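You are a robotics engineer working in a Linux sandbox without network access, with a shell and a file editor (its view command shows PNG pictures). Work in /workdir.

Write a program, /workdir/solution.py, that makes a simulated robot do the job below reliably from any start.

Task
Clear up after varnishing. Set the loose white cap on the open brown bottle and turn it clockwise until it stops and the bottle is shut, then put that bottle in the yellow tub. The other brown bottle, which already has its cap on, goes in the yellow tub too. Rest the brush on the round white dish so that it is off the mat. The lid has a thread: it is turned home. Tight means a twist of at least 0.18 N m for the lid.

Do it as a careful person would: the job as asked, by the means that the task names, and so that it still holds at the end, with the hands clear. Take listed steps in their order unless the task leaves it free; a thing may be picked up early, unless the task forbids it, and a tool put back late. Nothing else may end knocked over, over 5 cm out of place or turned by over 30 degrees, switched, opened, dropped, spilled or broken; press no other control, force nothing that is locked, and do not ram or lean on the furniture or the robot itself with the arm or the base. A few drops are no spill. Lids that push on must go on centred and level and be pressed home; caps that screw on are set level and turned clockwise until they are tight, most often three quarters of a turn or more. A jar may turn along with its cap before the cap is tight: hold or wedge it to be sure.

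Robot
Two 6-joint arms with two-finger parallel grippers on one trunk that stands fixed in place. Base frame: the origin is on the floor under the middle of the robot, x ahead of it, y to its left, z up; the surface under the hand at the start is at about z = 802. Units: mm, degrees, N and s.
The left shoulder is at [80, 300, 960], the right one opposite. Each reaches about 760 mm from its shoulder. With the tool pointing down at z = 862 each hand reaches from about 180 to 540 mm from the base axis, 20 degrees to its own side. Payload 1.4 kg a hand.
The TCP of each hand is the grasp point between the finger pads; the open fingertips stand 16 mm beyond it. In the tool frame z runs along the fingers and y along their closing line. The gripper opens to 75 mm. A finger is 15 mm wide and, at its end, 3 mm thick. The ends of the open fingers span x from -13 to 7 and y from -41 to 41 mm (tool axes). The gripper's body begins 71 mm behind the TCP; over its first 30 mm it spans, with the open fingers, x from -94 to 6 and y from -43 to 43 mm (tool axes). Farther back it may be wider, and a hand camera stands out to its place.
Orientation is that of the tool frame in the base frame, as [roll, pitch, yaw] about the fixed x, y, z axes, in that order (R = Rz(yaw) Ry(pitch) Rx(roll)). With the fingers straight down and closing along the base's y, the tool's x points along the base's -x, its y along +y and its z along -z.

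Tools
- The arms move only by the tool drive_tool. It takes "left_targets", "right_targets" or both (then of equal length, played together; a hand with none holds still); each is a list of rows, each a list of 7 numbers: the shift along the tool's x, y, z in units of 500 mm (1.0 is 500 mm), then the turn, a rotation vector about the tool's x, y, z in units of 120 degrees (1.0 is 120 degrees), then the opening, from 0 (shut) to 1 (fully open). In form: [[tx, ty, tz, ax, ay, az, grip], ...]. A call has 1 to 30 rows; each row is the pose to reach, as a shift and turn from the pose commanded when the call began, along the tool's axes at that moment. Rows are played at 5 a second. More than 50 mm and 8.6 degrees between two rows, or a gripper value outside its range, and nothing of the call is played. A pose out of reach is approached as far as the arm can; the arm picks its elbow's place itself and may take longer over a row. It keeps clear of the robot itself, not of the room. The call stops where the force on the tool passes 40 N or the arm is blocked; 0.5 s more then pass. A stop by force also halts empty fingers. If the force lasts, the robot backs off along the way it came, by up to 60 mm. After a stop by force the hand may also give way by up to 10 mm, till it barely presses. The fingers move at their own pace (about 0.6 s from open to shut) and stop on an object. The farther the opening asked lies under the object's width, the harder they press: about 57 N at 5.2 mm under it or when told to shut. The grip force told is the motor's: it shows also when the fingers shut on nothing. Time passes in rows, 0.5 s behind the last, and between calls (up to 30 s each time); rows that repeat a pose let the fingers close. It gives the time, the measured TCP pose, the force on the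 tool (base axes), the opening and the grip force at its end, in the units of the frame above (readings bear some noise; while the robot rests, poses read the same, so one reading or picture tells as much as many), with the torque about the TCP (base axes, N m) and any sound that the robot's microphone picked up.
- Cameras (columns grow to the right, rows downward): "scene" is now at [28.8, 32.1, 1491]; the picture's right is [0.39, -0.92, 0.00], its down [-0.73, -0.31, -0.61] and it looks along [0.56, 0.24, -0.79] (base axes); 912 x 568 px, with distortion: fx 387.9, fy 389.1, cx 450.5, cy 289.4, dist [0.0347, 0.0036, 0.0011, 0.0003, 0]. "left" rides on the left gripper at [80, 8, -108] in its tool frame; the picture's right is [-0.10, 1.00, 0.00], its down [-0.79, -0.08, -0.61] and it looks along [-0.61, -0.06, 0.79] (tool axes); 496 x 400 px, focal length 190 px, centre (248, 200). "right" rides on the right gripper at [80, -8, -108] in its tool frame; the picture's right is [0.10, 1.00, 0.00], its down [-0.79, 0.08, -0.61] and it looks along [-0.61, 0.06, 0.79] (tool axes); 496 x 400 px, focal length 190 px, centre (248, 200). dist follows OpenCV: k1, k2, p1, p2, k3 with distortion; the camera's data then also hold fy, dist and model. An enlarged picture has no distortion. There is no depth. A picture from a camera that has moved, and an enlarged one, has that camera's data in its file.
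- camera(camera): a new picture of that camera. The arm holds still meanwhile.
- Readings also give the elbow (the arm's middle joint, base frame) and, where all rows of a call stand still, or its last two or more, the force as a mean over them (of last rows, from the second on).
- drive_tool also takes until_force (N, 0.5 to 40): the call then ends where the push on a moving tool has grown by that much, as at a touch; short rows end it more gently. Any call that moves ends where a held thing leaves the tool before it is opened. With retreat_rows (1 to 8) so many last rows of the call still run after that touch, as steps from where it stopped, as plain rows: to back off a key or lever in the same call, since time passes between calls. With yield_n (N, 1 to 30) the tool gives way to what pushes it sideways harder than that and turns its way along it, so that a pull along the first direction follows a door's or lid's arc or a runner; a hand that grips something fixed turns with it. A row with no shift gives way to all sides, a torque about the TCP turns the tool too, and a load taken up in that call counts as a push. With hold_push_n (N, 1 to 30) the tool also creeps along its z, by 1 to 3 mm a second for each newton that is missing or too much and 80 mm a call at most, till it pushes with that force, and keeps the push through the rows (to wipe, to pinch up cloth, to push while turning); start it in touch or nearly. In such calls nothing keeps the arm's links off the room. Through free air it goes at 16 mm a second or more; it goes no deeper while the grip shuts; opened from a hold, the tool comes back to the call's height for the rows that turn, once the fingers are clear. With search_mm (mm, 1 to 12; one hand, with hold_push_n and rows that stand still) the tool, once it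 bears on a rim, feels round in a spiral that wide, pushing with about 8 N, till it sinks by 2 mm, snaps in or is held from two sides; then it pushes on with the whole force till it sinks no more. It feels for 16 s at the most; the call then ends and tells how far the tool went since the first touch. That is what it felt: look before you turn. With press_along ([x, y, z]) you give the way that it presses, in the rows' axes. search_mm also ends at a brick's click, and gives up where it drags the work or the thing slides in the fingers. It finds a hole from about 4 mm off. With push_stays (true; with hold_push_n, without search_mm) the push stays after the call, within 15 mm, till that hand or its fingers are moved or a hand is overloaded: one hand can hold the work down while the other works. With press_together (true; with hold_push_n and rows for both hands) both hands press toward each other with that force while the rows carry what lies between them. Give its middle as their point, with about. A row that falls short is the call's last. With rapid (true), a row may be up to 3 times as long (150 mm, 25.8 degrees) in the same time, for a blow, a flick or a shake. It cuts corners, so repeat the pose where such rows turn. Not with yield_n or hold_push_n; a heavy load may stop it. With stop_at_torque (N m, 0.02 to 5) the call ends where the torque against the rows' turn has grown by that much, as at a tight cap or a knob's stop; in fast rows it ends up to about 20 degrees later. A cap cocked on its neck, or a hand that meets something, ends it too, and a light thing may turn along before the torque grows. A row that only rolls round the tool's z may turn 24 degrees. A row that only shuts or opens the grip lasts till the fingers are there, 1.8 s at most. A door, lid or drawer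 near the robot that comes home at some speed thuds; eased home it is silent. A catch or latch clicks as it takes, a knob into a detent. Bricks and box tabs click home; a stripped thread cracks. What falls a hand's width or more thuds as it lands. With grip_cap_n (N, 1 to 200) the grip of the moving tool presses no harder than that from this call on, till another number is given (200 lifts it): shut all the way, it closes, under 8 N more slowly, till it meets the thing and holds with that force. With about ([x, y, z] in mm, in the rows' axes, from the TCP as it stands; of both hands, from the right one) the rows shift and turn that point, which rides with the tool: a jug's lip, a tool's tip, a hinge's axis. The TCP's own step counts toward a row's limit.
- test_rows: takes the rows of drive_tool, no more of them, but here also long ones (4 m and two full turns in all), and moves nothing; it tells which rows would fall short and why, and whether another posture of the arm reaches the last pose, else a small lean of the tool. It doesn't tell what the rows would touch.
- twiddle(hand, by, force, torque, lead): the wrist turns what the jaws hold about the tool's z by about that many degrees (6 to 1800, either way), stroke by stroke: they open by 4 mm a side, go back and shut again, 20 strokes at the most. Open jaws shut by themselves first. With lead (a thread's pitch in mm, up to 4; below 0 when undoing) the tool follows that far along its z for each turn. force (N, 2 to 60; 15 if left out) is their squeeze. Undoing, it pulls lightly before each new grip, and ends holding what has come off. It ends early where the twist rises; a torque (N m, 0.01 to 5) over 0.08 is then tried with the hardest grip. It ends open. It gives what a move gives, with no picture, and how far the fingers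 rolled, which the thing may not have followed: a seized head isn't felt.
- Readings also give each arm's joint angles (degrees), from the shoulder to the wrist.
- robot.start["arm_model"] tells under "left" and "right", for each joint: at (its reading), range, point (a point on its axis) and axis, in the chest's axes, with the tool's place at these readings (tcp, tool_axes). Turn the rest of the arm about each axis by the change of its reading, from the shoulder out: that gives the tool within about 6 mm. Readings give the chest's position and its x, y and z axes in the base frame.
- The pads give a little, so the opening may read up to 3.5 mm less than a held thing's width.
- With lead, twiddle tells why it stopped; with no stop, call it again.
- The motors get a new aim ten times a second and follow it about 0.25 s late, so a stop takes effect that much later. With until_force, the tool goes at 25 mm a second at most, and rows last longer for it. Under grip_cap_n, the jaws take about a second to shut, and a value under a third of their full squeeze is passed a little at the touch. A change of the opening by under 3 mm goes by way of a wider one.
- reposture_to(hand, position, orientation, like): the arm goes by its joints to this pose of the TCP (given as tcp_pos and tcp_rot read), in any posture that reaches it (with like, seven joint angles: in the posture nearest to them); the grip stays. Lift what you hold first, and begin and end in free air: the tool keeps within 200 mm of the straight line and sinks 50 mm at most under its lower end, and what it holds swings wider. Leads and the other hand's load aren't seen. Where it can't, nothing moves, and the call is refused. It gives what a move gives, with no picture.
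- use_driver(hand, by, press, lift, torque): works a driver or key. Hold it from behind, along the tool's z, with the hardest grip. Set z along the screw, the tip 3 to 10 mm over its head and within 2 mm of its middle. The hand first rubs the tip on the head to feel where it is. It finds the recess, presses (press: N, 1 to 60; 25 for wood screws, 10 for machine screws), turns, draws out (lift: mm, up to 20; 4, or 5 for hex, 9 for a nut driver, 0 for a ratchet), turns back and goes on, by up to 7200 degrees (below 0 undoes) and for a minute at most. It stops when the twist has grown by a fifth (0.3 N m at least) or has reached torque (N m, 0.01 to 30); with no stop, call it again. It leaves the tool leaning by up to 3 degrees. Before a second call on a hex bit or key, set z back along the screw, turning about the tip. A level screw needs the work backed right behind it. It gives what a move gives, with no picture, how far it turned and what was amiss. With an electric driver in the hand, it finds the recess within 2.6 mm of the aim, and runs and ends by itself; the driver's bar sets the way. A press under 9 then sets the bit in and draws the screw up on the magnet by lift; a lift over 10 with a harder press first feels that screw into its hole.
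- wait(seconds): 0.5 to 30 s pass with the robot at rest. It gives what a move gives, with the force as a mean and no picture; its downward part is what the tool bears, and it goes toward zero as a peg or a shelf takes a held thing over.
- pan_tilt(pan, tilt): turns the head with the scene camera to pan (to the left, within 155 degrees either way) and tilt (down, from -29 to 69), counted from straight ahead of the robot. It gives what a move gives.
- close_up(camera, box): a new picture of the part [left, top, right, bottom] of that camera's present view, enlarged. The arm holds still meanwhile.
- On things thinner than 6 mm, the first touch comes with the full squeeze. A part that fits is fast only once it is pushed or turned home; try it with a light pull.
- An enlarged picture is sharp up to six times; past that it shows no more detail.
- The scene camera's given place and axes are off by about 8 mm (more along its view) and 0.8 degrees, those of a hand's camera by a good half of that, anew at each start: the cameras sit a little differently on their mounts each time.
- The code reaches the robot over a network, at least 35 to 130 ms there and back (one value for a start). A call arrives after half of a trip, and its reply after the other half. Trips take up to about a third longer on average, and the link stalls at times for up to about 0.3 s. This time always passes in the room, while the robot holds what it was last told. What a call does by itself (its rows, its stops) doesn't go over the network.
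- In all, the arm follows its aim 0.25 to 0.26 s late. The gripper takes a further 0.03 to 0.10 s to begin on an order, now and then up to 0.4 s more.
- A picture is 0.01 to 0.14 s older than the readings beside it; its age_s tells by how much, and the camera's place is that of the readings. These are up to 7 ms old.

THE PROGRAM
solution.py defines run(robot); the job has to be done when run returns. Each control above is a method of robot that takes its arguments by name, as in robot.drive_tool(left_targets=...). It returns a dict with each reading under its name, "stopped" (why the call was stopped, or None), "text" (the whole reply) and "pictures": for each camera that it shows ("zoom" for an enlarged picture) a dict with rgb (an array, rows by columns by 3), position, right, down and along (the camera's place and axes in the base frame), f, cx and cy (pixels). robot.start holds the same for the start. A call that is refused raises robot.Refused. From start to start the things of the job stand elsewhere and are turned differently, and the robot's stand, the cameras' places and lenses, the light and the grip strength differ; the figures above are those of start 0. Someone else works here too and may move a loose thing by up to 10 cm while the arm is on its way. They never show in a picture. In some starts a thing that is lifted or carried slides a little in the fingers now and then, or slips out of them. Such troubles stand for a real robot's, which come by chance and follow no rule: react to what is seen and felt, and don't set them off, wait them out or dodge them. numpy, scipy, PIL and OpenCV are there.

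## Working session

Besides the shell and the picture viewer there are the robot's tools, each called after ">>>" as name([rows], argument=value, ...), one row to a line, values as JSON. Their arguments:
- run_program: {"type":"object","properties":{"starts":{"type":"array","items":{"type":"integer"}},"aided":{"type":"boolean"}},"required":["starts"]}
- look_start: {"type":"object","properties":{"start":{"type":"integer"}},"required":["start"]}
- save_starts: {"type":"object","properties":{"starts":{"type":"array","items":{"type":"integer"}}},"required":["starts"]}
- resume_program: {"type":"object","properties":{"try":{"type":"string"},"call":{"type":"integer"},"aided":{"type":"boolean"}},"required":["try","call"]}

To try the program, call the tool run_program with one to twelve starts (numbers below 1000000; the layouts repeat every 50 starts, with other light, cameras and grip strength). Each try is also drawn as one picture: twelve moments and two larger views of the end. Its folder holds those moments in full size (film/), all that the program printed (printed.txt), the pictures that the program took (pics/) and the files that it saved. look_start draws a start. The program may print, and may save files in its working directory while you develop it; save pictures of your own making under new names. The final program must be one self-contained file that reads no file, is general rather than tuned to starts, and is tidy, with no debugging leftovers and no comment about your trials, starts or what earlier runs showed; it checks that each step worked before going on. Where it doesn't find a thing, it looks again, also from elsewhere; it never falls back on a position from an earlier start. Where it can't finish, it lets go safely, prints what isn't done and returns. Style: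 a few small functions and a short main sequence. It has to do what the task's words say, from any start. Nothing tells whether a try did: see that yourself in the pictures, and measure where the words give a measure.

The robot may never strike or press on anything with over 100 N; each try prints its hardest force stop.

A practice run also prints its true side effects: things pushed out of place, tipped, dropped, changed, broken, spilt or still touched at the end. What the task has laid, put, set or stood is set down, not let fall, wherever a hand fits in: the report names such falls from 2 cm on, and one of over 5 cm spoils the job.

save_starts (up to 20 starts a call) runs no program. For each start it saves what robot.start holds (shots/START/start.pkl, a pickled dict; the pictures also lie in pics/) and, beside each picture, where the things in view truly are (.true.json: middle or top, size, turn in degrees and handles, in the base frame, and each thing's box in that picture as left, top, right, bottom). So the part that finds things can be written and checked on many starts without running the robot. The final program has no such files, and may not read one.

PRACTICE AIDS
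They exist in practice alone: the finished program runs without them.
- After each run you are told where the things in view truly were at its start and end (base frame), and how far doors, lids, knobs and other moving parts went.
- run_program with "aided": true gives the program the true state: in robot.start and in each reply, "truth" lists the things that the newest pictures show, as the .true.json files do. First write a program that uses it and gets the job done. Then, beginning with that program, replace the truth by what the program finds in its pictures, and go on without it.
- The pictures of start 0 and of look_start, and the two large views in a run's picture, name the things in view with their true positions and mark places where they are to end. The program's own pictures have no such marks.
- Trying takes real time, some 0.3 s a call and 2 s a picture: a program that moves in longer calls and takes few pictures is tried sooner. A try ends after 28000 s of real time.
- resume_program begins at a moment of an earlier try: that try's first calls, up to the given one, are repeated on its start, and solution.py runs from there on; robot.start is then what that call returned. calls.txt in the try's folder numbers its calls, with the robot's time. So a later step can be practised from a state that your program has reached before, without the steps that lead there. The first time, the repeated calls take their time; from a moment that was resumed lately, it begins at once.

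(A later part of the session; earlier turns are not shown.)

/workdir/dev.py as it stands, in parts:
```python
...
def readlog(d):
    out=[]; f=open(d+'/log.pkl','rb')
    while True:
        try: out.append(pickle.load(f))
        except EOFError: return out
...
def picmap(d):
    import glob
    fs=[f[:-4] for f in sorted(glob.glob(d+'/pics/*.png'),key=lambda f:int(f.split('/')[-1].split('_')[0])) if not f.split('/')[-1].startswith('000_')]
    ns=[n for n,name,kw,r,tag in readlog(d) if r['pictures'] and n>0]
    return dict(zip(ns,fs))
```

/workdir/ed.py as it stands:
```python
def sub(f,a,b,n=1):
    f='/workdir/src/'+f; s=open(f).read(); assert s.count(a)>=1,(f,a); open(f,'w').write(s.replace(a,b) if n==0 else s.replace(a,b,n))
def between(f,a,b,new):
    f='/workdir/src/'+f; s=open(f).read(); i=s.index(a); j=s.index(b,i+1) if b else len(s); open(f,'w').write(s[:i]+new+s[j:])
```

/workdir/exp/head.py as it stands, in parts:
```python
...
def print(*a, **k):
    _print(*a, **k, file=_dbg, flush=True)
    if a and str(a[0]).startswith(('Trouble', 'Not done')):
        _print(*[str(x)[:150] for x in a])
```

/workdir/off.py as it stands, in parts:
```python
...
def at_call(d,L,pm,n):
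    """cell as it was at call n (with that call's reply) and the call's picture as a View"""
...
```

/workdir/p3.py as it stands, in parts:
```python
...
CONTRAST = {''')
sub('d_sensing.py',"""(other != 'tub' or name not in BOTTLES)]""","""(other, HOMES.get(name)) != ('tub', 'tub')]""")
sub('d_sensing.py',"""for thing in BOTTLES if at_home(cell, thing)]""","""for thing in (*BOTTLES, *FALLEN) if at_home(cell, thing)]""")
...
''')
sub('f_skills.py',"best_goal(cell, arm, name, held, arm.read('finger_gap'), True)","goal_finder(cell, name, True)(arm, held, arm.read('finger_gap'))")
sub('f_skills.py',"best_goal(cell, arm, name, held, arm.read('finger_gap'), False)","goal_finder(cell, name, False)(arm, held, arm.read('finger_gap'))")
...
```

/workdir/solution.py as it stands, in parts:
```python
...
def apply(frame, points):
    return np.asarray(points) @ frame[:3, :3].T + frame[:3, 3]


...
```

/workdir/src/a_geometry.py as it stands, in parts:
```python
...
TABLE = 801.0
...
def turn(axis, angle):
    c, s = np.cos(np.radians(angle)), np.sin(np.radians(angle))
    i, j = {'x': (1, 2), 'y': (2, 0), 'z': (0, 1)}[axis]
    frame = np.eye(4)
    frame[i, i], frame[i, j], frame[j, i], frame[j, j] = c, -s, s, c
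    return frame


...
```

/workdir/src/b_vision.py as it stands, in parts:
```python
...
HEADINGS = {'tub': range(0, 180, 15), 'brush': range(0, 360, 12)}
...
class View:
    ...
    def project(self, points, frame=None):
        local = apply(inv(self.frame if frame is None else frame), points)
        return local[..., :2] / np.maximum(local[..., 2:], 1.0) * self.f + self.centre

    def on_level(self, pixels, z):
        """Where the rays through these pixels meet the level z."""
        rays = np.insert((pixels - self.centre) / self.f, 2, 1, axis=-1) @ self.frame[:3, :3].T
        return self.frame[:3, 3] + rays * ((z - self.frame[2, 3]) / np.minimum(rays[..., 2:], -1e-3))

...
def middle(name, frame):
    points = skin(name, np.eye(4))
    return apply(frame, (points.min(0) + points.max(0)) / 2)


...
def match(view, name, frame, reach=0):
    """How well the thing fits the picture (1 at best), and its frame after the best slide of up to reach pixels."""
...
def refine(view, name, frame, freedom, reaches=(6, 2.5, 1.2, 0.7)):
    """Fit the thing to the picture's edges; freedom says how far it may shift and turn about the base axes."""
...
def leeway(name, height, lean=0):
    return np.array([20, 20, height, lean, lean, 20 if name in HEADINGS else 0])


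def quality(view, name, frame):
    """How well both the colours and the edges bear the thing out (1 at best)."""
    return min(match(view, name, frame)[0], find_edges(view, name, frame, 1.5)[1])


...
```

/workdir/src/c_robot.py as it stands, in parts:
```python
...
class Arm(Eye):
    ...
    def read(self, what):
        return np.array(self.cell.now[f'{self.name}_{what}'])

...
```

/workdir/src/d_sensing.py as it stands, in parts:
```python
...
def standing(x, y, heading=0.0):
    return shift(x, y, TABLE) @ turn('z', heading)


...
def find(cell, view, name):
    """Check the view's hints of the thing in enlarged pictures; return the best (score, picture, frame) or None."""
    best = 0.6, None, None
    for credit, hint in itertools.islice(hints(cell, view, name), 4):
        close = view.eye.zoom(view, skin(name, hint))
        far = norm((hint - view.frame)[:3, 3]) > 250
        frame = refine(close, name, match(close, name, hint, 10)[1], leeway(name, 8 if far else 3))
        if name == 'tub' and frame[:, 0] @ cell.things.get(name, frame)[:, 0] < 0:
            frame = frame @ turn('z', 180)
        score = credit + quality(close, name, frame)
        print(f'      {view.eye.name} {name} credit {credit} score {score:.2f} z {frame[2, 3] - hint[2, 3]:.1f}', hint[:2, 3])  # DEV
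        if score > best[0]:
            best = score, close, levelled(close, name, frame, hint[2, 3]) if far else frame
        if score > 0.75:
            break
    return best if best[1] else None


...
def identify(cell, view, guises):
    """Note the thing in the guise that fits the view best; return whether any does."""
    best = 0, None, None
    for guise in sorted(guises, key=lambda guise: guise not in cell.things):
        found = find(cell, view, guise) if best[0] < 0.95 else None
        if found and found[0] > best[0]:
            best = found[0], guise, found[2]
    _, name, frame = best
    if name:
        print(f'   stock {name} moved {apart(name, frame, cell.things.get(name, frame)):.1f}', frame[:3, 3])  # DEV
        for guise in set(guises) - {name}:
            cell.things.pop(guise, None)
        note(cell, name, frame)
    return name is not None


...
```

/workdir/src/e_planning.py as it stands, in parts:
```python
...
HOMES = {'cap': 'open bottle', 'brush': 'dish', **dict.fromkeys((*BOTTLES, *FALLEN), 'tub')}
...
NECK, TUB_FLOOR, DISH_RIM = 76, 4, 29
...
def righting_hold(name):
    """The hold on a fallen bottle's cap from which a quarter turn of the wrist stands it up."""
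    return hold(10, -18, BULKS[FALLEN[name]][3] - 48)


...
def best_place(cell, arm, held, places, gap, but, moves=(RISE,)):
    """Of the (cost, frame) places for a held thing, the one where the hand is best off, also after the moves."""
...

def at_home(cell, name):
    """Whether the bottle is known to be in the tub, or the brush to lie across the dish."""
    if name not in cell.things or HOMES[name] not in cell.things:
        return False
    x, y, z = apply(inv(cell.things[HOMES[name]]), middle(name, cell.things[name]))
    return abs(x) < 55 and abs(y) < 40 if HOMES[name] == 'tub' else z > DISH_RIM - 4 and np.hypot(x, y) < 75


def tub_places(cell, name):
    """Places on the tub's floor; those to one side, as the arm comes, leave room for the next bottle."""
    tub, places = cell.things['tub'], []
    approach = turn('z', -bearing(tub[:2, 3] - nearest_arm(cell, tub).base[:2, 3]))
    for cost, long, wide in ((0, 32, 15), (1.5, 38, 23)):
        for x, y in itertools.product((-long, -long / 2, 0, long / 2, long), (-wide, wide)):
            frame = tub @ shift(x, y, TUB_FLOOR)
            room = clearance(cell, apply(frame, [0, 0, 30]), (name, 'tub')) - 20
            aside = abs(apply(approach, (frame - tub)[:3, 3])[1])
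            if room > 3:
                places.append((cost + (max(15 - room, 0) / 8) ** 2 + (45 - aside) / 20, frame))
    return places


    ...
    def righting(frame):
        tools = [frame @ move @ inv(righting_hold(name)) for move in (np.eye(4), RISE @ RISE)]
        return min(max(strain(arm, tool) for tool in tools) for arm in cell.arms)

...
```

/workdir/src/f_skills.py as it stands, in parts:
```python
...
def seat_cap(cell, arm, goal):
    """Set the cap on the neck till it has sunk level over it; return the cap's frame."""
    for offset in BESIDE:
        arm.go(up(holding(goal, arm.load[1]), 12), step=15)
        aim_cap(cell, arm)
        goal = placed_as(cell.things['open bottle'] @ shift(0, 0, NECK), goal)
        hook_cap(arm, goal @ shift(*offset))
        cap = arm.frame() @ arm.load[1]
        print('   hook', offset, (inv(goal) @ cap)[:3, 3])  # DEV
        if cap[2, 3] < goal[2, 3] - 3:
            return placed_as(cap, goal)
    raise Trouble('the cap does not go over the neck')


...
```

```bash
cd /workdir && cat > p4.py <<'E'
from ed import *
between('e_planning.py','    def righting(frame):','    base =','''    def righting(frame):
        return min(max(best_place(cell, arm, righting_hold(name), [(0, frame @ turn('z', error))], 50, [name])[0]
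                       for error in (-10, 10)) for arm in cell.arms)

''')
E
python3 p4.py; (python3 t40.py 1 > /tmp/a.txt &  python3 t40.py 2 > /tmp/b.txt; wait); cat /tmp/a.txt /tmp/b.txt
cat > t41.py <<'E'
exec(open('off.py').read())
# do fallen guises ever outscore standing bottles in the head's view?
for d in sorted(glob.glob('runs/020_*'))[int(sys.argv[1])::2]:
    L=dev.readlog(d); pm=dev.picmap(d)
    ks=[i for i,l in enumerate(L) if l[1]=='close_up' and l[2]['camera']=='scene' and i>45 and i<330]
    out=[]
    for k in ks:
        cell,view=at_call(d,L,pm,k)
        for name in ('open bottle','capped bottle','other bottle'):
            f=cell.things.get(name)
            if f is None or norm(view.project(middle(name,f))-view.size/2)>25: continue
            q=quality(view,name,refine(view,name,match(view,name,f,10)[1],leeway(name,8)))
            fn='fallen '+(name if name!='open bottle' else 'capped bottle')
            c=view.on_level(view.project(middle(name,f)),TABLE+20)
            g=max((match(view,fn,standing(*c[:2],h),30) for h in HEADINGS[fn]),key=lambda m:m[0])[1]
            qf=quality(view,fn,refine(view,fn,g,leeway(fn,8)))
            out.append(f"{name[:3]}{'T' if name!='open bottle' and at_home(cell,name) else ''} {q:.2f}/{qf:.2f}")
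    print(d,' '.join(out[:12]),flush=True)
E
(python3 t41.py 0 > /tmp/a.txt &  python3 t41.py 1 > /tmp/b.txt; wait); cat /tmp/a.txt /tmp/b.txt
```

```text
18 at [455.   1.] h-33: l r477 h5 t30 > c4.0 [420. -60.] h-16 | r r432 h-89 t-18 UP c1.1 r508 h35 t72 2s
20 at [ 583. -297.] h14: r r506 h14 t30 > c3.5 [ 420. -240.] h-72 | r r379 h-64 t-18 UP c1.1 r481 h-37 t72 2s
32 at [465.  79.] h-86: r r559 h51 t44 > c4.2 [420.  60.] h0 | l r427 h-97 t-18 UP c1.0 r489 h38 t72 2s
13 at [558. 163.] h150: l r525 h-14 t37 > c4.2 [420. -90.] h-12 | r r418 h85 t-18 UP c1.3 r489 h38 t72 2s
17 at [ 447. -146.] h51: r r405 h30 t10 > c2.4 [ 450. -240.] h83 | r r402 h76 t-18 UP c1.0 r494 h35 t72 2s
1 at [697.  16.] h109: no hand can get at the fallen capped bottle 1s
14 at [ 368. -211.] h136: r r305 h114 t-18 UP c1.1 r492 h-29 t72 0s
7 at [512. -40.] h-79: r r511 h-105 t-18 UP c0.7 r676 h-15 t72 0s
18 at [556. -39.] h-126: r r568 h26 t44 > c3.2 [420.  30.] h2 | l r446 h-94 t-18 UP c1.1 r486 h28 t72 2s
8 at [505. -74.] h32: r r483 h5 t20 > c6.9 [420. -30.] h-99 | r r447 h-92 t-18 UP c0.9 r531 h-8 t72 2s
33 at [ 335. -187.] h36: r r283 h14 t10 > c2.7 [330. -60.] h-74 | r r374 h-66 t-18 UP c1.1 r573 h21 t72 2s
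10 at [ 423. -134.] h-126: r r410 h29 t20 > c5.7 [420. -90.] h88 | r r418 h-85 t-18 UP c2.3 r613 h-28 t72 2s
29 at [483.   5.] h141: r r514 h101 t-18 UP c0.7 r550 h4 t72 0s
17 at [572. -39.] h-10: l r596 h24 t44 > c1.4 [ 420. -120.] h-11 | r r406 h-82 t-18 UP c1.0 r494 h35 t72 2s
22 at [287. -32.] h138: r r353 h83 t-18 UP c1.0 r486 h-41 t72 0s
27 at [388. -30.] h130: r r426 h86 t-18 UP c1.1 r492 h-29 t72 0s
8 at [496.  17.] h8: l r505 h43 t37 > c4.0 [420. -30.] h-18 | r r447 h-92 t-18 UP c0.9 r531 h-8 t72 2s
17 at [ 319. -193.] h73: r r304 h45 t-18 UP c1.0 r494 h35 t72 0s
23 at [ 753. -121.] h-33: no hand can get at the fallen capped bottle 1s
18 at [434.  12.] h37: l r468 h77 t30 > c4.0 [420. -60.] h-16 | r r432 h-89 t-18 UP c1.1 r508 h35 t72 3s
runs/020_start1 oth 0.92/0.45 ope 0.91/0.27 cap 0.93/0.57 cap 0.91/0.55 oth 0.92/0.51 capT 0.47/0.42 capT 0.47/0.38 oth 0.75/0.38 othT 0.48/0.43 othT 0.47/0.39 capT 0.47/0.41 capT 0.47/0.38
runs/020_start2 oth 0.87/0.50 ope 0.97/0.22 oth 0.90/0.56 capT 0.51/0.43 capT 0.51/0.44 othT 0.50/0.36 othT 0.50/0.38 capT 0.51/0.42 capT 0.51/0.40 othT 0.49/0.36 othT 0.50/0.44 capT 0.51/0.44
runs/020_start32 oth 0.86/0.60 ope 0.87/0.21 oth 0.87/0.55 capT 0.59/0.47 othT 0.45/0.39 othT 0.47/0.39 capT 0.57/0.45 othT 0.48/0.32 othT 0.51/0.41 capT 0.59/0.48 othT 0.47/0.36 othT 0.47/0.33
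runs/020_start4 oth 0.89/0.53 ope 0.91/0.24 oth 0.90/0.60 capT 0.52/0.41 capT 0.53/0.41 othT 0.52/0.43 capT 0.51/0.42 othT 0.52/0.45 othT 0.49/0.41 capT 0.55/0.43
runs/020_start6 oth 0.92/0.61 ope 0.93/0.31 oth 0.89/0.59 capT 0.56/0.45 othT 0.46/0.41 othT 0.45/0.41 capT 0.58/0.50 othT 0.46/0.41 othT 0.46/0.41 capT 0.55/0.49
runs/020_start8 ope 0.92/0.19 oth 0.89/0.61 capT 0.51/0.41 capT 0.46/0.45 othT 0.53/0.40 othT 0.53/0.39 capT 0.55/0.47 othT 0.52/0.40 othT 0.54/0.49 capT 0.55/0.47
runs/020_start14 oth 0.87/0.56 ope 0.91/0.28 oth 0.92/0.64 ope 0.93/0.27 oth 0.91/0.48 ope 0.93/0.27 oth 0.92/0.55 ope 0.92/0.23 oth 0.92/0.58 ope 0.95/0.27 oth 0.93/0.53 ope 0.91/0.24
runs/020_start24 oth 0.91/0.53 oth 0.87/0.60 capT 0.55/0.48 capT 0.55/0.51 othT 0.47/0.47 othT 0.48/0.43 capT 0.53/0.47 capT 0.55/0.50 othT 0.47/0.45 othT 0.46/0.44 capT 0.53/0.44 capT 0.55/0.45
runs/020_start39 oth 0.93/0.42 ope 0.94/0.48 oth 0.91/0.47 capT 0.50/0.45 capT 0.50/0.36 oth 0.86/0.49 capT 0.50/0.39 capT 0.50/0.39 oth 0.84/0.41 capT 0.48/0.39 capT 0.49/0.38
runs/020_start5 oth 0.94/0.46 ope 0.93/0.17 oth 0.84/0.44 capT 0.53/0.36 capT 0.54/0.39 othT 0.60/0.35 capT 0.53/0.44 capT 0.55/0.43 othT 0.60/0.42 capT 0.52/0.38 capT 0.53/0.38
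runs/020_start7 ope 0.84/0.24 oth 0.93/0.52 ope 0.93/0.27 oth 0.90/0.52 capT 0.51/0.39 capT 0.53/0.42 othT 0.53/0.47 othT 0.59/0.43 capT 0.53/0.43 othT 0.55/0.46 capT 0.54/0.48
runs/020_start9 ope 0.93/0.22 oth 0.90/0.48 capT 0.53/0.47 capT 0.53/0.47 othT 0.51/0.47 othT 0.51/0.45 capT 0.53/0.44 capT 0.55/0.41 othT 0.52/0.43 othT 0.49/0.41 capT 0.54/0.40 capT 0.54/0.44
```

```bash
cd /workdir && cat > p5.py <<'E'
from ed import *
between('e_planning.py','def at_home','def tub_places','''def in_tub(cell, name, frame):
    if HOMES.get(name) != 'tub' or 'tub' not in cell.things:
        return False
    x, y, _ = apply(inv(cell.things['tub']), middle(name, frame))
    return abs(x) < 55 and abs(y) < 40


def at_home(cell, name):
    """Whether the bottle is known to be in the tub, or the brush to lie across the dish."""
    if name not in cell.things or HOMES[name] not in cell.things:
        return False
    x, y, z = apply(inv(cell.things[HOMES[name]]), middle(name, cell.things[name]))
    return z > DISH_RIM - 4 and np.hypot(x, y) < 75 if name == 'brush' else in_tub(cell, name, cell.things[name])


''')
sub('d_sensing.py','score = credit + quality(close, name, frame)','score = credit + quality(close, name, frame) + 0.2 * in_tub(cell, name, hint)')
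sub('d_sensing.py','best[0] < 0.95','best[0] < 0.85')
sub('f_skills.py','goal[2, 3] - 3:','goal[2, 3] - 2.6:')
E
python3 p5.py && ./build.sh exp/head.py && cat > t42.py <<'E'
# dry run with a perfect fake robot is not available; at least replay take_stock on a logged picture set
exec(open('off.py').read())
import pyflakes.api
pyflakes.api.checkPath('solution.py')
E
python3 t42.py 2>&1 | tail; python3 - <<'E'
exec(open('/workdir/off.py').read())
import builtins,ast
src=open('/workdir/solution.py').read(); tree=ast.parse(src)
defined={n.id for n in ast.walk(tree) if isinstance(n,ast.Name) and isinstance(n.ctx,ast.Store)}|{n.name for n in ast.walk(tree) if isinstance(n,(ast.FunctionDef,ast.ClassDef))}|{a.arg for n in ast.walk(tree) if isinstance(n,ast.arguments) for a in n.args+n.kwonlyargs+[x for x in (n.vararg,n.kwarg) if x]}|{(a.asname or a.name) for n in ast.walk(tree) if isinstance(n,(ast.Import,ast.ImportFrom)) for a in n.names}|{n.name for n in ast.walk(tree) if isinstance(n,ast.ExceptHandler)}
used={n.id for n in ast.walk(tree) if isinstance(n,ast.Name) and isinstance(n.ctx,ast.Load)}
print('undefined',used-defined-set(dir(builtins))); print('unused',defined-used)
E
```

```text
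1495 solution.py
Traceback (most recent call last):
  File "/workdir/t42.py", line 3, in <module>
    import pyflakes.api
ModuleNotFoundError: No module named 'pyflakes'
undefined set()
unused {'dip', 'give', '__init__', 'holds', 'run', 'on_level', 'forget', 'true_frame', 'go', 'scale', 'learn', 'joint_errors', '_', 'mat_grey', 'truth', 'send', 'zoom', 'joints_for', '__getitem__', 'project', 'unpolar', 'play', 'grip', 'settle', 'assume', 'look', 'load_state', 'read', 'read_frame', 'time', 'sample'}
```

>>> run_program(starts=[14,24,39,3,10,11,12,13,15,17,20,26], aided=true)

```text
start 14: the program ran to its end; ended at 641 s after 416 calls; force stops 1, the hardest at 40 N; side effects: none; picture: runs/021_start14/film.png
truly, at the start (base frame, mm): varnish bottle middle [471.0, -218.0, 839.0], turned 118.0 degrees; yellow parts tub middle [725.0, -19.0, 829.0], turned -91.0 degrees; varnish bottle middle [460.0, 0.0, 835.0], turned -90.0 degrees; glue brush middle [389.0, 169.0, 808.0], turned 171.0 degrees; glue dish middle [573.0, 347.0, 816.0], turned 164.0 degrees; lid middle [460.0, 0.0, 867.0], turned -90.0 degrees; long spacer block middle [620.0, -336.0, 825.0], turned -90.0 degrees; lid middle [580.0, -240.0, 807.0], turned -90.0 degrees
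truly, at the end (base frame, mm): varnish bottle middle [716.0, -56.0, 843.0], turned -178.0 degrees; yellow parts tub middle [725.0, -19.0, 829.0], turned -91.0 degrees; varnish bottle middle [712.0, 15.0, 839.0], turned -120.0 degrees; glue brush middle [582.0, 344.0, 836.0], turned -165.0 degrees; glue dish middle [573.0, 347.0, 816.0], turned 164.0 degrees; long spacer block middle [620.0, -336.0, 825.0], turned -90.0 degrees
Trouble: the fingers missed the cap
Trouble: the fingers missed the capped bottle
Trouble: the left arm does not get where it should
Trouble: the left arm was stopped: stopped in row 11 (left hand): the force on the tool passed its limit at 40 N (the readings are from after the stop); the co

start 24: the program ran to its end; ended at 411 s after 263 calls; force stops 0; side effects: none; picture: runs/021_start24/film.png
truly, at the start (base frame, mm): varnish bottle middle [397.0, -290.0, 839.0], turned -151.0 degrees; yellow parts tub middle [637.0, -196.0, 829.0], turned -79.0 degrees; varnish bottle middle [410.0, -140.0, 835.0], turned -90.0 degrees; glue brush middle [349.0, 68.0, 808.0], turned -121.0 degrees; glue dish middle [520.0, 90.0, 816.0], turned -90.0 degrees; lid middle [410.0, -140.0, 867.0], turned -90.0 degrees; long spacer block middle [570.0, -486.0, 825.0], turned -90.0 degrees; taped riser block middle [602.0, 612.0, 881.0], turned -90.0 degrees; short stop block middle [585.0, 688.0, 980.0], turned -110.0 degrees
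truly, at the end (base frame, mm): varnish bottle middle [608.0, -170.0, 843.0], turned -79.0 degrees; yellow parts tub middle [637.0, -196.0, 829.0], turned -79.0 degrees; varnish bottle middle [622.0, -232.0, 839.0], turned -138.0 degrees; glue brush middle [513.0, 95.0, 836.0], turned -29.0 degrees; glue dish middle [520.0, 90.0, 816.0], turned -90.0 degrees; lid middle [608.0, -170.0, 879.0], turned 93.0 degrees; lid middle [622.0, -232.0, 871.0], turned -138.0 degrees; long spacer block middle [570.0, -486.0, 825.0], turned -90.0 degrees

start 39: the program ran to its end; ended at 506 s after 347 calls; force stops 1, the hardest at 40 N; side effects: none; picture: runs/021_start39/film.png
truly, at the start (base frame, mm): varnish bottle middle [587.0, -280.0, 839.0], turned -90.0 degrees; yellow parts tub middle [799.0, -123.0, 829.0], turned -24.0 degrees; varnish bottle middle [527.0, -120.0, 835.0], turned -90.0 degrees; glue brush middle [434.0, 32.0, 808.0], turned 158.0 degrees; glue dish middle [616.0, 236.0, 816.0], turned -127.0 degrees; lid middle [527.0, -120.0, 867.0], turned -90.0 degrees; lid middle [647.0, -360.0, 807.0], turned -90.0 degrees; taped riser block middle [552.0, 462.0, 881.0], turned -90.0 degrees; short stop block middle [535.0, 538.0, 980.0], turned -110.0 degrees; long spacer block middle [520.0, -636.0, 825.0], turned -90.0 degrees
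truly, at the end (base frame, mm): varnish bottle middle [741.0, -97.0, 843.0], turned -26.0 degrees; yellow parts tub middle [765.0, -125.0, 829.0], turned -25.0 degrees; varnish bottle middle [768.0, -149.0, 839.0], turned -57.0 degrees; glue brush middle [615.0, 238.0, 836.0], turned -180.0 degrees; glue dish middle [616.0, 236.0, 816.0], turned -127.0 degrees; short stop block middle [535.0, 538.0, 980.0], turned -110.0 degrees; taped riser block middle [552.0, 462.0, 881.0], turned -90.0 degrees
Trouble: the left arm was stopped: stopped in row 1 (left hand): the force on the tool passed its limit at 40 N (the readings are from after the stop); the com

start 3: the program ran to its end; ended at 422 s after 260 calls; force stops 0; side effects: none; picture: runs/021_start3/film.png
truly, at the start (base frame, mm): varnish bottle middle [485.0, -122.0, 839.0], turned 95.0 degrees; yellow parts tub middle [703.0, 24.0, 829.0], turned -68.0 degrees; varnish bottle middle [491.0, -20.0, 835.0], turned -90.0 degrees; glue brush middle [503.0, 110.0, 808.0], turned 120.0 degrees; glue dish middle [714.0, 217.0, 816.0], turned -67.0 degrees; lid middle [611.0, -260.0, 807.0], turned -90.0 degrees; lid middle [491.0, -20.0, 867.0], turned -90.0 degrees; taped riser block middle [752.0, 562.0, 881.0], turned -90.0 degrees
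truly, at the end (base frame, mm): varnish bottle middle [701.0, -8.0, 843.0], turned 130.0 degrees; yellow parts tub middle [703.0, 24.0, 829.0], turned -68.0 degrees; varnish bottle middle [699.0, 61.0, 839.0], turned -82.0 degrees; glue brush middle [720.0, 217.0, 836.0], turned 179.0 degrees; glue dish middle [714.0, 217.0, 816.0], turned -67.0 degrees

start 10: the program ran to its end; ended at 410 s after 257 calls; force stops 0; side effects: none; picture: runs/021_start10/film.png
truly, at the start (base frame, mm): varnish bottle middle [442.0, -196.0, 839.0], turned -106.0 degrees; yellow parts tub middle [600.0, 37.0, 829.0], turned 74.0 degrees; varnish bottle middle [410.0, 25.0, 835.0], turned -90.0 degrees; glue brush middle [384.0, 201.0, 808.0], turned -1.0 degrees; glue dish middle [638.0, 200.0, 816.0], turned 171.0 degrees; lid middle [530.0, -215.0, 807.0], turned -90.0 degrees; lid middle [410.0, 25.0, 867.0], turned -90.0 degrees; long spacer block middle [570.0, -536.0, 825.0], turned -90.0 degrees; taped riser block middle [602.0, 562.0, 881.0], turned -90.0 degrees; short stop block middle [585.0, 638.0, 980.0], turned -110.0 degrees
truly, at the end (base frame, mm): varnish bottle middle [571.0, 7.0, 843.0], turned -77.0 degrees; yellow parts tub middle [600.0, 37.0, 829.0], turned 74.0 degrees; varnish bottle middle [616.0, 69.0, 839.0], turned -49.0 degrees; glue brush middle [622.0, 203.0, 835.0], turned -15.0 degrees; glue dish middle [638.0, 200.0, 816.0], turned 171.0 degrees; long spacer block middle [570.0, -536.0, 825.0], turned -90.0 degrees

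start 11: the program ran to its end; ended at 396 s after 242 calls; force stops 0; side effects: none; picture: runs/021_start11/film.png
truly, at the start (base frame, mm): varnish bottle middle [449.0, -213.0, 839.0], turned 173.0 degrees; yellow parts tub middle [714.0, -24.0, 829.0], turned -81.0 degrees; varnish bottle middle [510.0, 22.0, 835.0], turned -90.0 degrees; glue brush middle [470.0, 239.0, 808.0], turned 9.0 degrees; glue dish middle [621.0, 292.0, 816.0], turned 159.0 degrees; lid middle [630.0, -218.0, 807.0], turned -90.0 degrees; long spacer block middle [670.0, -386.0, 825.0], turned -90.0 degrees; lid middle [510.0, 22.0, 867.0], turned -90.0 degrees
truly, at the end (base frame, mm): varnish bottle middle [697.0, -60.0, 843.0], turned -127.0 degrees; yellow parts tub middle [714.0, -24.0, 829.0], turned -81.0 degrees; varnish bottle middle [685.0, 3.0, 839.0], turned -66.0 degrees; glue brush middle [607.0, 290.0, 835.0], turned 14.0 degrees; glue dish middle [621.0, 292.0, 816.0], turned 159.0 degrees

start 12: the program ran to its end; ended at 422 s after 256 calls; force stops 0; side effects: none; picture: runs/021_start12/film.png
truly, at the start (base frame, mm): varnish bottle middle [520.0, -136.0, 839.0], turned -159.0 degrees; yellow parts tub middle [630.0, 62.0, 829.0], turned 17.0 degrees; varnish bottle middle [460.0, -3.0, 835.0], turned -90.0 degrees; glue brush middle [382.0, 96.0, 808.0], turned -83.0 degrees; glue dish middle [654.0, 214.0, 816.0], turned 131.0 degrees; lid middle [580.0, -243.0, 807.0], turned -90.0 degrees; long spacer block middle [620.0, -486.0, 825.0], turned -90.0 degrees; lid middle [460.0, -3.0, 867.0], turned -90.0 degrees; taped riser block middle [652.0, 612.0, 881.0], turned -90.0 degrees
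truly, at the end (base frame, mm): varnish bottle middle [599.0, 35.0, 843.0], turned -93.0 degrees; yellow parts tub middle [630.0, 62.0, 829.0], turned 17.0 degrees; varnish bottle middle [649.0, 88.0, 839.0], turned -73.0 degrees; glue brush middle [641.0, 219.0, 835.0], turned -15.0 degrees; glue dish middle [654.0, 214.0, 816.0], turned 131.0 degrees

start 13: the program ran to its end; ended at 467 s after 284 calls; force stops 0; side effects: none; picture: runs/021_start13/film.png
truly, at the start (base frame, mm): varnish bottle middle [445.0, -68.0, 839.0], turned -52.0 degrees; yellow parts tub middle [703.0, 185.0, 829.0], turned -62.0 degrees; varnish bottle middle [515.0, 80.0, 835.0], turned -90.0 degrees; glue brush middle [419.0, 153.0, 808.0], turned 69.0 degrees; glue dish middle [626.0, 441.0, 816.0], turned -122.0 degrees; lid middle [515.0, 80.0, 867.0], turned -90.0 degrees; lid middle [635.0, -160.0, 807.0], turned -90.0 degrees; taped riser block middle [602.0, 662.0, 881.0], turned -90.0 degrees
truly, at the end (base frame, mm): varnish bottle middle [697.0, 218.0, 843.0], turned -6.0 degrees; yellow parts tub middle [703.0, 185.0, 829.0], turned -62.0 degrees; varnish bottle middle [699.0, 146.0, 839.0], turned -123.0 degrees; glue brush middle [631.0, 444.0, 836.0], turned -149.0 degrees; glue dish middle [626.0, 441.0, 816.0], turned -122.0 degrees; long spacer block middle [570.0, -436.0, 825.0], turned -90.0 degrees

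start 15: the program ran to its end; ended at 1030 s after 712 calls; force stops 0; side effects: varnish/cap is still touched; picture: runs/021_start15/film.png
truly, at the start (base frame, mm): varnish bottle middle [452.0, -131.0, 839.0], turned 38.0 degrees; yellow parts tub middle [754.0, -10.0, 829.0], turned -68.0 degrees; varnish bottle middle [517.0, 30.0, 835.0], turned -90.0 degrees; glue brush middle [448.0, 222.0, 808.0], turned 2.0 degrees; glue dish middle [610.0, 262.0, 816.0], turned -133.0 degrees; long spacer block middle [520.0, -486.0, 825.0], turned -90.0 degrees; lid middle [637.0, -210.0, 807.0], turned -90.0 degrees; lid middle [517.0, 30.0, 867.0], turned -90.0 degrees; taped riser block middle [552.0, 612.0, 881.0], turned -90.0 degrees
truly, at the end (base frame, mm): varnish bottle middle [405.0, -158.0, 821.0], turned 120.0 degrees; yellow parts tub middle [713.0, 11.0, 829.0], turned -66.0 degrees; varnish bottle middle [704.0, 50.0, 839.0], turned -80.0 degrees; glue brush middle [599.0, 261.0, 835.0], turned 0.0 degrees; glue dish middle [610.0, 262.0, 816.0], turned -133.0 degrees; long spacer block middle [520.0, -486.0, 825.0], turned -90.0 degrees; taped riser block middle [552.0, 612.0, 881.0], turned -90.0 degrees; short stop block middle [535.0, 688.0, 980.0], turned -110.0 degrees
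Trouble: the fingers missed the cap
Trouble: the right arm was stopped: stopped in row 1 (right hand): the held thing left the tool; the commanded pose is now the measured one
Trouble: the cap is not to be found
Trouble: the cap is not to be found
Trouble: the cap is not to be found
Trouble: the capped bottle is not to be found
Trouble: the capped bottle is not to be found
Trouble: the capped bottle is not to be found
Trouble: the capped bottle is not to be found
Trouble: the capped bottle is not to be found
Trouble: there is no free place for the brush
Trouble: there is no free place for the brush
Trouble: there is no free place for the brush
Trouble: there is no free place for the brush
Not done: the cap belongs at the open bottle.
Not done: the capped bottle belongs at the tub.

start 17: the program ran to its end; ended at 442 s after 281 calls; force stops 0; side effects: none; picture: runs/021_start17/film.png
truly, at the start (base frame, mm): varnish bottle middle [418.0, -245.0, 839.0], turned -111.0 degrees; yellow parts tub middle [707.0, -10.0, 829.0], turned 178.0 degrees; varnish bottle middle [438.0, 30.0, 835.0], turned -90.0 degrees; glue brush middle [449.0, 195.0, 808.0], turned -90.0 degrees; glue dish middle [649.0, 214.0, 816.0], turned -105.0 degrees; lid middle [558.0, -210.0, 807.0], turned -90.0 degrees; lid middle [438.0, 30.0, 867.0], turned -90.0 degrees; long spacer block middle [670.0, -486.0, 825.0], turned -90.0 degrees; taped riser block middle [702.0, 612.0, 881.0], turned -90.0 degrees
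truly, at the end (base frame, mm): varnish bottle middle [672.0, 4.0, 843.0], turned -74.0 degrees; yellow parts tub middle [707.0, -10.0, 829.0], turned 178.0 degrees; varnish bottle middle [733.0, -22.0, 839.0], turned -123.0 degrees; glue brush middle [636.0, 214.0, 835.0], turned 1.0 degrees; glue dish middle [649.0, 214.0, 816.0], turned -105.0 degrees
Trouble: the left arm was stopped: stopped in row 13 (left hand): the held thing left the tool; the commanded pose is now the measured one

start 20: the program ran to its end; ended at 426 s after 266 calls; force stops 0; side effects: none; picture: runs/021_start20/film.png
truly, at the start (base frame, mm): varnish bottle middle [476.0, -404.0, 839.0], turned -83.0 degrees; yellow parts tub middle [698.0, -150.0, 829.0], turned 113.0 degrees; varnish bottle middle [460.0, -127.0, 835.0], turned -90.0 degrees; glue brush middle [446.0, 26.0, 808.0], turned -61.0 degrees; glue dish middle [561.0, 209.0, 816.0], turned -14.0 degrees; taped riser block middle [652.0, 562.0, 881.0], turned -90.0 degrees; long spacer block middle [620.0, -536.0, 825.0], turned -90.0 degrees; short stop block middle [635.0, 638.0, 980.0], turned -110.0 degrees; lid middle [580.0, -367.0, 807.0], turned -90.0 degrees; lid middle [460.0, -127.0, 867.0], turned -90.0 degrees
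truly, at the end (base frame, mm): varnish bottle middle [662.0, -128.0, 843.0], turned 14.0 degrees; yellow parts tub middle [698.0, -150.0, 829.0], turned 113.0 degrees; varnish bottle middle [689.0, -187.0, 839.0], turned -52.0 degrees; glue brush middle [548.0, 213.0, 835.0], turned -14.0 degrees; glue dish middle [561.0, 209.0, 816.0], turned -14.0 degrees

start 26: the program ran to its end; ended at 403 s after 253 calls; force stops 0; side effects: none; picture: runs/021_start26/film.png
truly, at the start (base frame, mm): varnish bottle middle [519.0, -297.0, 839.0], turned 36.0 degrees; yellow parts tub middle [683.0, -225.0, 829.0], turned -30.0 degrees; varnish bottle middle [460.0, -158.0, 835.0], turned -90.0 degrees; glue brush middle [492.0, -10.0, 808.0], turned 94.0 degrees; glue dish middle [570.0, 72.0, 816.0], turned -90.0 degrees; long spacer block middle [620.0, -486.0, 825.0], turned -90.0 degrees; lid middle [580.0, -398.0, 807.0], turned -90.0 degrees; taped riser block middle [652.0, 612.0, 881.0], turned -90.0 degrees
truly, at the end (base frame, mm): varnish bottle middle [656.0, -194.0, 843.0], turned 56.0 degrees; yellow parts tub middle [683.0, -225.0, 829.0], turned -30.0 degrees; varnish bottle middle [692.0, -251.0, 839.0], turned -47.0 degrees; glue brush middle [556.0, 64.0, 835.0], turned 30.0 degrees; glue dish middle [570.0, 72.0, 816.0], turned -90.0 degrees; lid middle [656.0, -194.0, 880.0], turned 70.0 degrees; long spacer block middle [620.0, -486.0, 825.0], turned -90.0 degrees
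```

```bash
cd /workdir && cp -r src src_021 && cat > dbg.sh <<'E'
#!/bin/bash
# dbg.sh RUN [from to] : compact debug log
grep -v '^left_\|^right_\|^chest\|^head\|^stops\|^right joints\|^left joints\|^stopped' runs/$1/dbg.txt | grep -v "${4:-credit}" | sed -n "${2:-1},${3:-200}p" | cut -c1-200
E
chmod +x dbg.sh; ./dbg.sh 021_start15 1 110; python3 scan.py runs/021_start15 | grep -v SLID
```

```text
learned left 3
learned left 5
learned left 4
learned left 4
[ -0.37   0.03  -1.01  -0.78  -1.29  -1.19   0.11  -0.1    0.48 -11.75  -1.77   2.38  -0.38  -0.16  -0.19]
learned right 4
learned right 5
learned right 4
learned right 5
[-0.22 -0.87  0.34 -1.8  -0.55  0.71  0.54  0.02  0.07 -3.01  1.32  9.91  0.55 -0.38  0.17]
right limit -470.0
   stock tub moved 0.2 [759.88  -7.5  800.99]
   stock dish moved 0.1 [614.75 263.64 801.  ]
   stock other bottle moved 0.1 [523.21  31.2  800.98]
   stock brush moved 0.2 [452.72 222.44 801.01]
   stock open bottle moved 0.0 [ 459.23 -130.22  800.98]
   stock cap moved 9.8 [ 653.14 -211.    801.  ]
   unseen []
STATE stock0 after call 53
   right sees cap at [ 644.47 -211.78  798.04] was [ 653.14 -211.    801.  ]
   scene sees cap at [ 655.74 -211.94  798.04] was [ 644.47 -211.78  798.04]
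   settled 3 [ 0.54  0.43  1.51 -0.08  0.06]
at cap     t106.2 pose [ 650.34 -211.52  816.07   -0.08   44.06] lag [ 0.12  0.44  0.24 -0.08  0.04 -0.17] F [-1.2 -0.5  0.3] M [ 0.04 -0.03 -0.03] gap 49.8  
Trouble: the fingers missed the cap
   at call 72 clock: 107.6
   stock tub moved 0.2 [759.91  -7.51 800.98]
   stock dish moved 0.0 [614.74 263.65 801.  ]
   stock other bottle moved 0.0 [523.23  31.2  800.97]
   stock brush moved 0.1 [452.72 222.52 801.03]
   stock open bottle moved 0.0 [ 459.25 -130.23  800.97]
   stock cap moved 7.3 [ 648.47 -212.93  798.04]
   unseen []
STATE stock1 after call 86
   right sees cap at [ 637.49 -212.66  798.16] was [ 648.47 -212.93  798.04]
   scene sees cap at [ 648.42 -212.91  798.16] was [ 637.49 -212.66  798.16]
   settled 2 [-0.87  0.32  0.6  -0.19 -0.12]
at cap     t139.1 pose [ 641.61 -212.58  815.28   -0.19   43.88] lag [-0.23  1.19 -0.62 -0.65 -0.49 -0.18] F [-6.2 -1.3  2.3] M [-0.03  0.06 -0.02] gap 50.0  
lifted     t143.1 pose [ 642.33 -210.86  910.13    0.28   44.08] lag [ 0.05 -0.83 -1.21  0.9   0.24 -0.16] F [-0.7 -0.5 -3.5] M [ 0.05 -0.05  0.02] gap 22.1  
   right sees open bottle at [ 457.78 -125.17  799.46] was [ 459.25 -130.23  800.97]
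   right sees open bottle at [ 457.82 -124.9   799.68] was [ 457.78 -125.17  799.46]
STATE over after call 111
   load cap (array([-14.44,  -2.01,   3.98, -13.2 ,   6.4 ,   0.03]), np.float64(0.7810490969137761))
   aim: bottle [ 0.45 -0.19  0.25]
   settled 0 [0.1  0.58 1.38 0.28 0.1 ]
   hook (0, 0) [ 5.84 -5.89 -1.68]
   load cap (array([-18.99,   0.62,   1.95,  -2.09,   1.65,   0.42]), np.float64(0.452930174563591))
   aim: bottle [ 0.99 -0.4   0.81]
   settled 0 [-0.26  0.22 -0.21  0.12 -0.02]
Trouble: the right arm was stopped: stopped in row 1 (right hand): the held thing left the tool; the commanded pose is now the measured one
   at call 126 clock: 177.3
   stock tub moved 0.1 [759.89  -7.53 800.97]
   stock dish moved 0.0 [614.75 263.67 800.99]
   stock other bottle moved 0.0 [523.25  31.2  800.95]
   stock brush moved 1.0 [452.11 221.97 801.04]
   unseen [('open bottle', 'capped bottle', 'fallen capped bottle'), ('cap',)]
STATE stock2 after call 181
Trouble: the cap is not to be found
   at call 181 clock: 247.4
   stock tub moved 0.4 [760.19  -7.47 800.96]
   stock dish moved 0.1 [614.76 263.6  800.99]
   stock other bottle moved 0.0 [523.24  31.21 800.94]
   stock brush moved 1.0 [453.03 221.85 801.06]
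   unseen [('open bottle', 'capped bottle', 'fallen capped bottle')]
STATE stock3 after call 218
Trouble: the cap is not to be found
   at call 218 clock: 305.4
   stock tub moved 0.3 [759.91  -7.54 800.95]
   stock dish moved 0.1 [614.76 263.7  800.99]
   stock other bottle moved 0.0 [523.27  31.2  800.92]
   stock brush moved 1.0 [452.99 222.63 801.06]
   unseen [('open bottle', 'capped bottle', 'fallen capped bottle')]
STATE stock4 after call 255
Trouble: the cap is not to be found
   at call 255 clock: 366.0
   stock tub moved 0.1 [759.9   -7.57 800.94]
   stock dish moved 0.1 [614.76 263.57 800.99]
   stock other bottle moved 0.0 [523.28  31.21 800.9 ]
   stock brush moved 1.3 [452.11 222.01 801.05]
   unseen [('open bottle', 'capped bottle', 'fallen capped bottle')]
STATE stock5 after call 293
Trouble: the capped bottle is not to be found
   at call 293 clock: 425.4
   stock tub moved 0.0 [759.88  -7.56 800.93]
   stock dish moved 0.0 [614.76 263.58 800.99]
   stock other bottle moved 0.0 [523.3   31.21 800.88]
   stock brush moved 1.1 [452.78 222.55 801.07]
   unseen [('open bottle', 'capped bottle', 'fallen capped bottle')]
STATE stock6 after call 331
Trouble: the capped bottle is not to be found
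   at call 331 clock: 484.1
   stock tub moved 0.2 [759.95  -7.57 800.93]
   stock dish moved 0.0 [614.73 263.57 800.99]
   stock other bottle moved 0.0 [523.31  31.22 800.87]
   stock brush moved 0.5 [453.   222.87 801.07]
   unseen [('open bottle', 'capped bottle', 'fallen capped bottle')]
STATE stock7 after call 368
Trouble: the capped bottle is not to be found
   at call 368 clock: 543.4
   stock tub moved 0.2 [759.87  -7.55 800.92]
   stock dish moved 0.0 [614.76 263.56 800.99]
   stock other bottle moved 0.0 [523.31  31.21 800.85]
   stock brush moved 1.7 [452.34 221.68 801.07]
   unseen [('open bottle', 'capped bottle', 'fallen capped bottle')]
STATE stock8 after call 405
Trouble: the capped bottle is not to be found
   at call 405 clock: 601.5
   stock tub moved 0.1 [759.89  -7.55 800.91]
   stock dish moved 0.1 [614.77 263.67 800.99]
   stock other bottle moved 0.0 [523.34  31.2  800.83]
   stock brush moved 1.9 [453.1  222.93 801.07]
runs/021_start15
  71->72 t107.6 drive_tool cap moved 7 [637.0, -210.0, 807.0]->[630.0, -211.0, 807.0] yaw -90.0->-90.0 tilt 0; right hand was 16 off, now right 23 off at [ 651. -211.  817.] 
  125->126 t177.3 drive_tool open moved 49 [444.0, -136.0, 842.0]->[405.0, -158.0, 821.0] yaw 40.0->120.0 tilt 90; right hand was 64 off, now right 109 off at [ 467. -114.  899.] stopped in row 1 (right hand): the held thing left the tool; the commanded pose is now the measured one
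  125->126 t177.3 drive_tool cap moved 329 [448.0, -123.0, 885.0]->[163.0, -15.0, 761.0] yaw -18.0->124.0 tilt 74; right hand was 25 off, now right 349 off at [ 467. -114.  899.] stopped in row 1 (right hand): the held thing left the tool; the commanded pose is now the measured one
  501->502 t750.7 drive_tool tub moved 44 [752.0, -9.0, 829.0]->[713.0, 11.0, 829.0] yaw -69.0->-66.0 tilt 0; left hand was 84 off, now left 80 off at [675.  43. 892.] 
```

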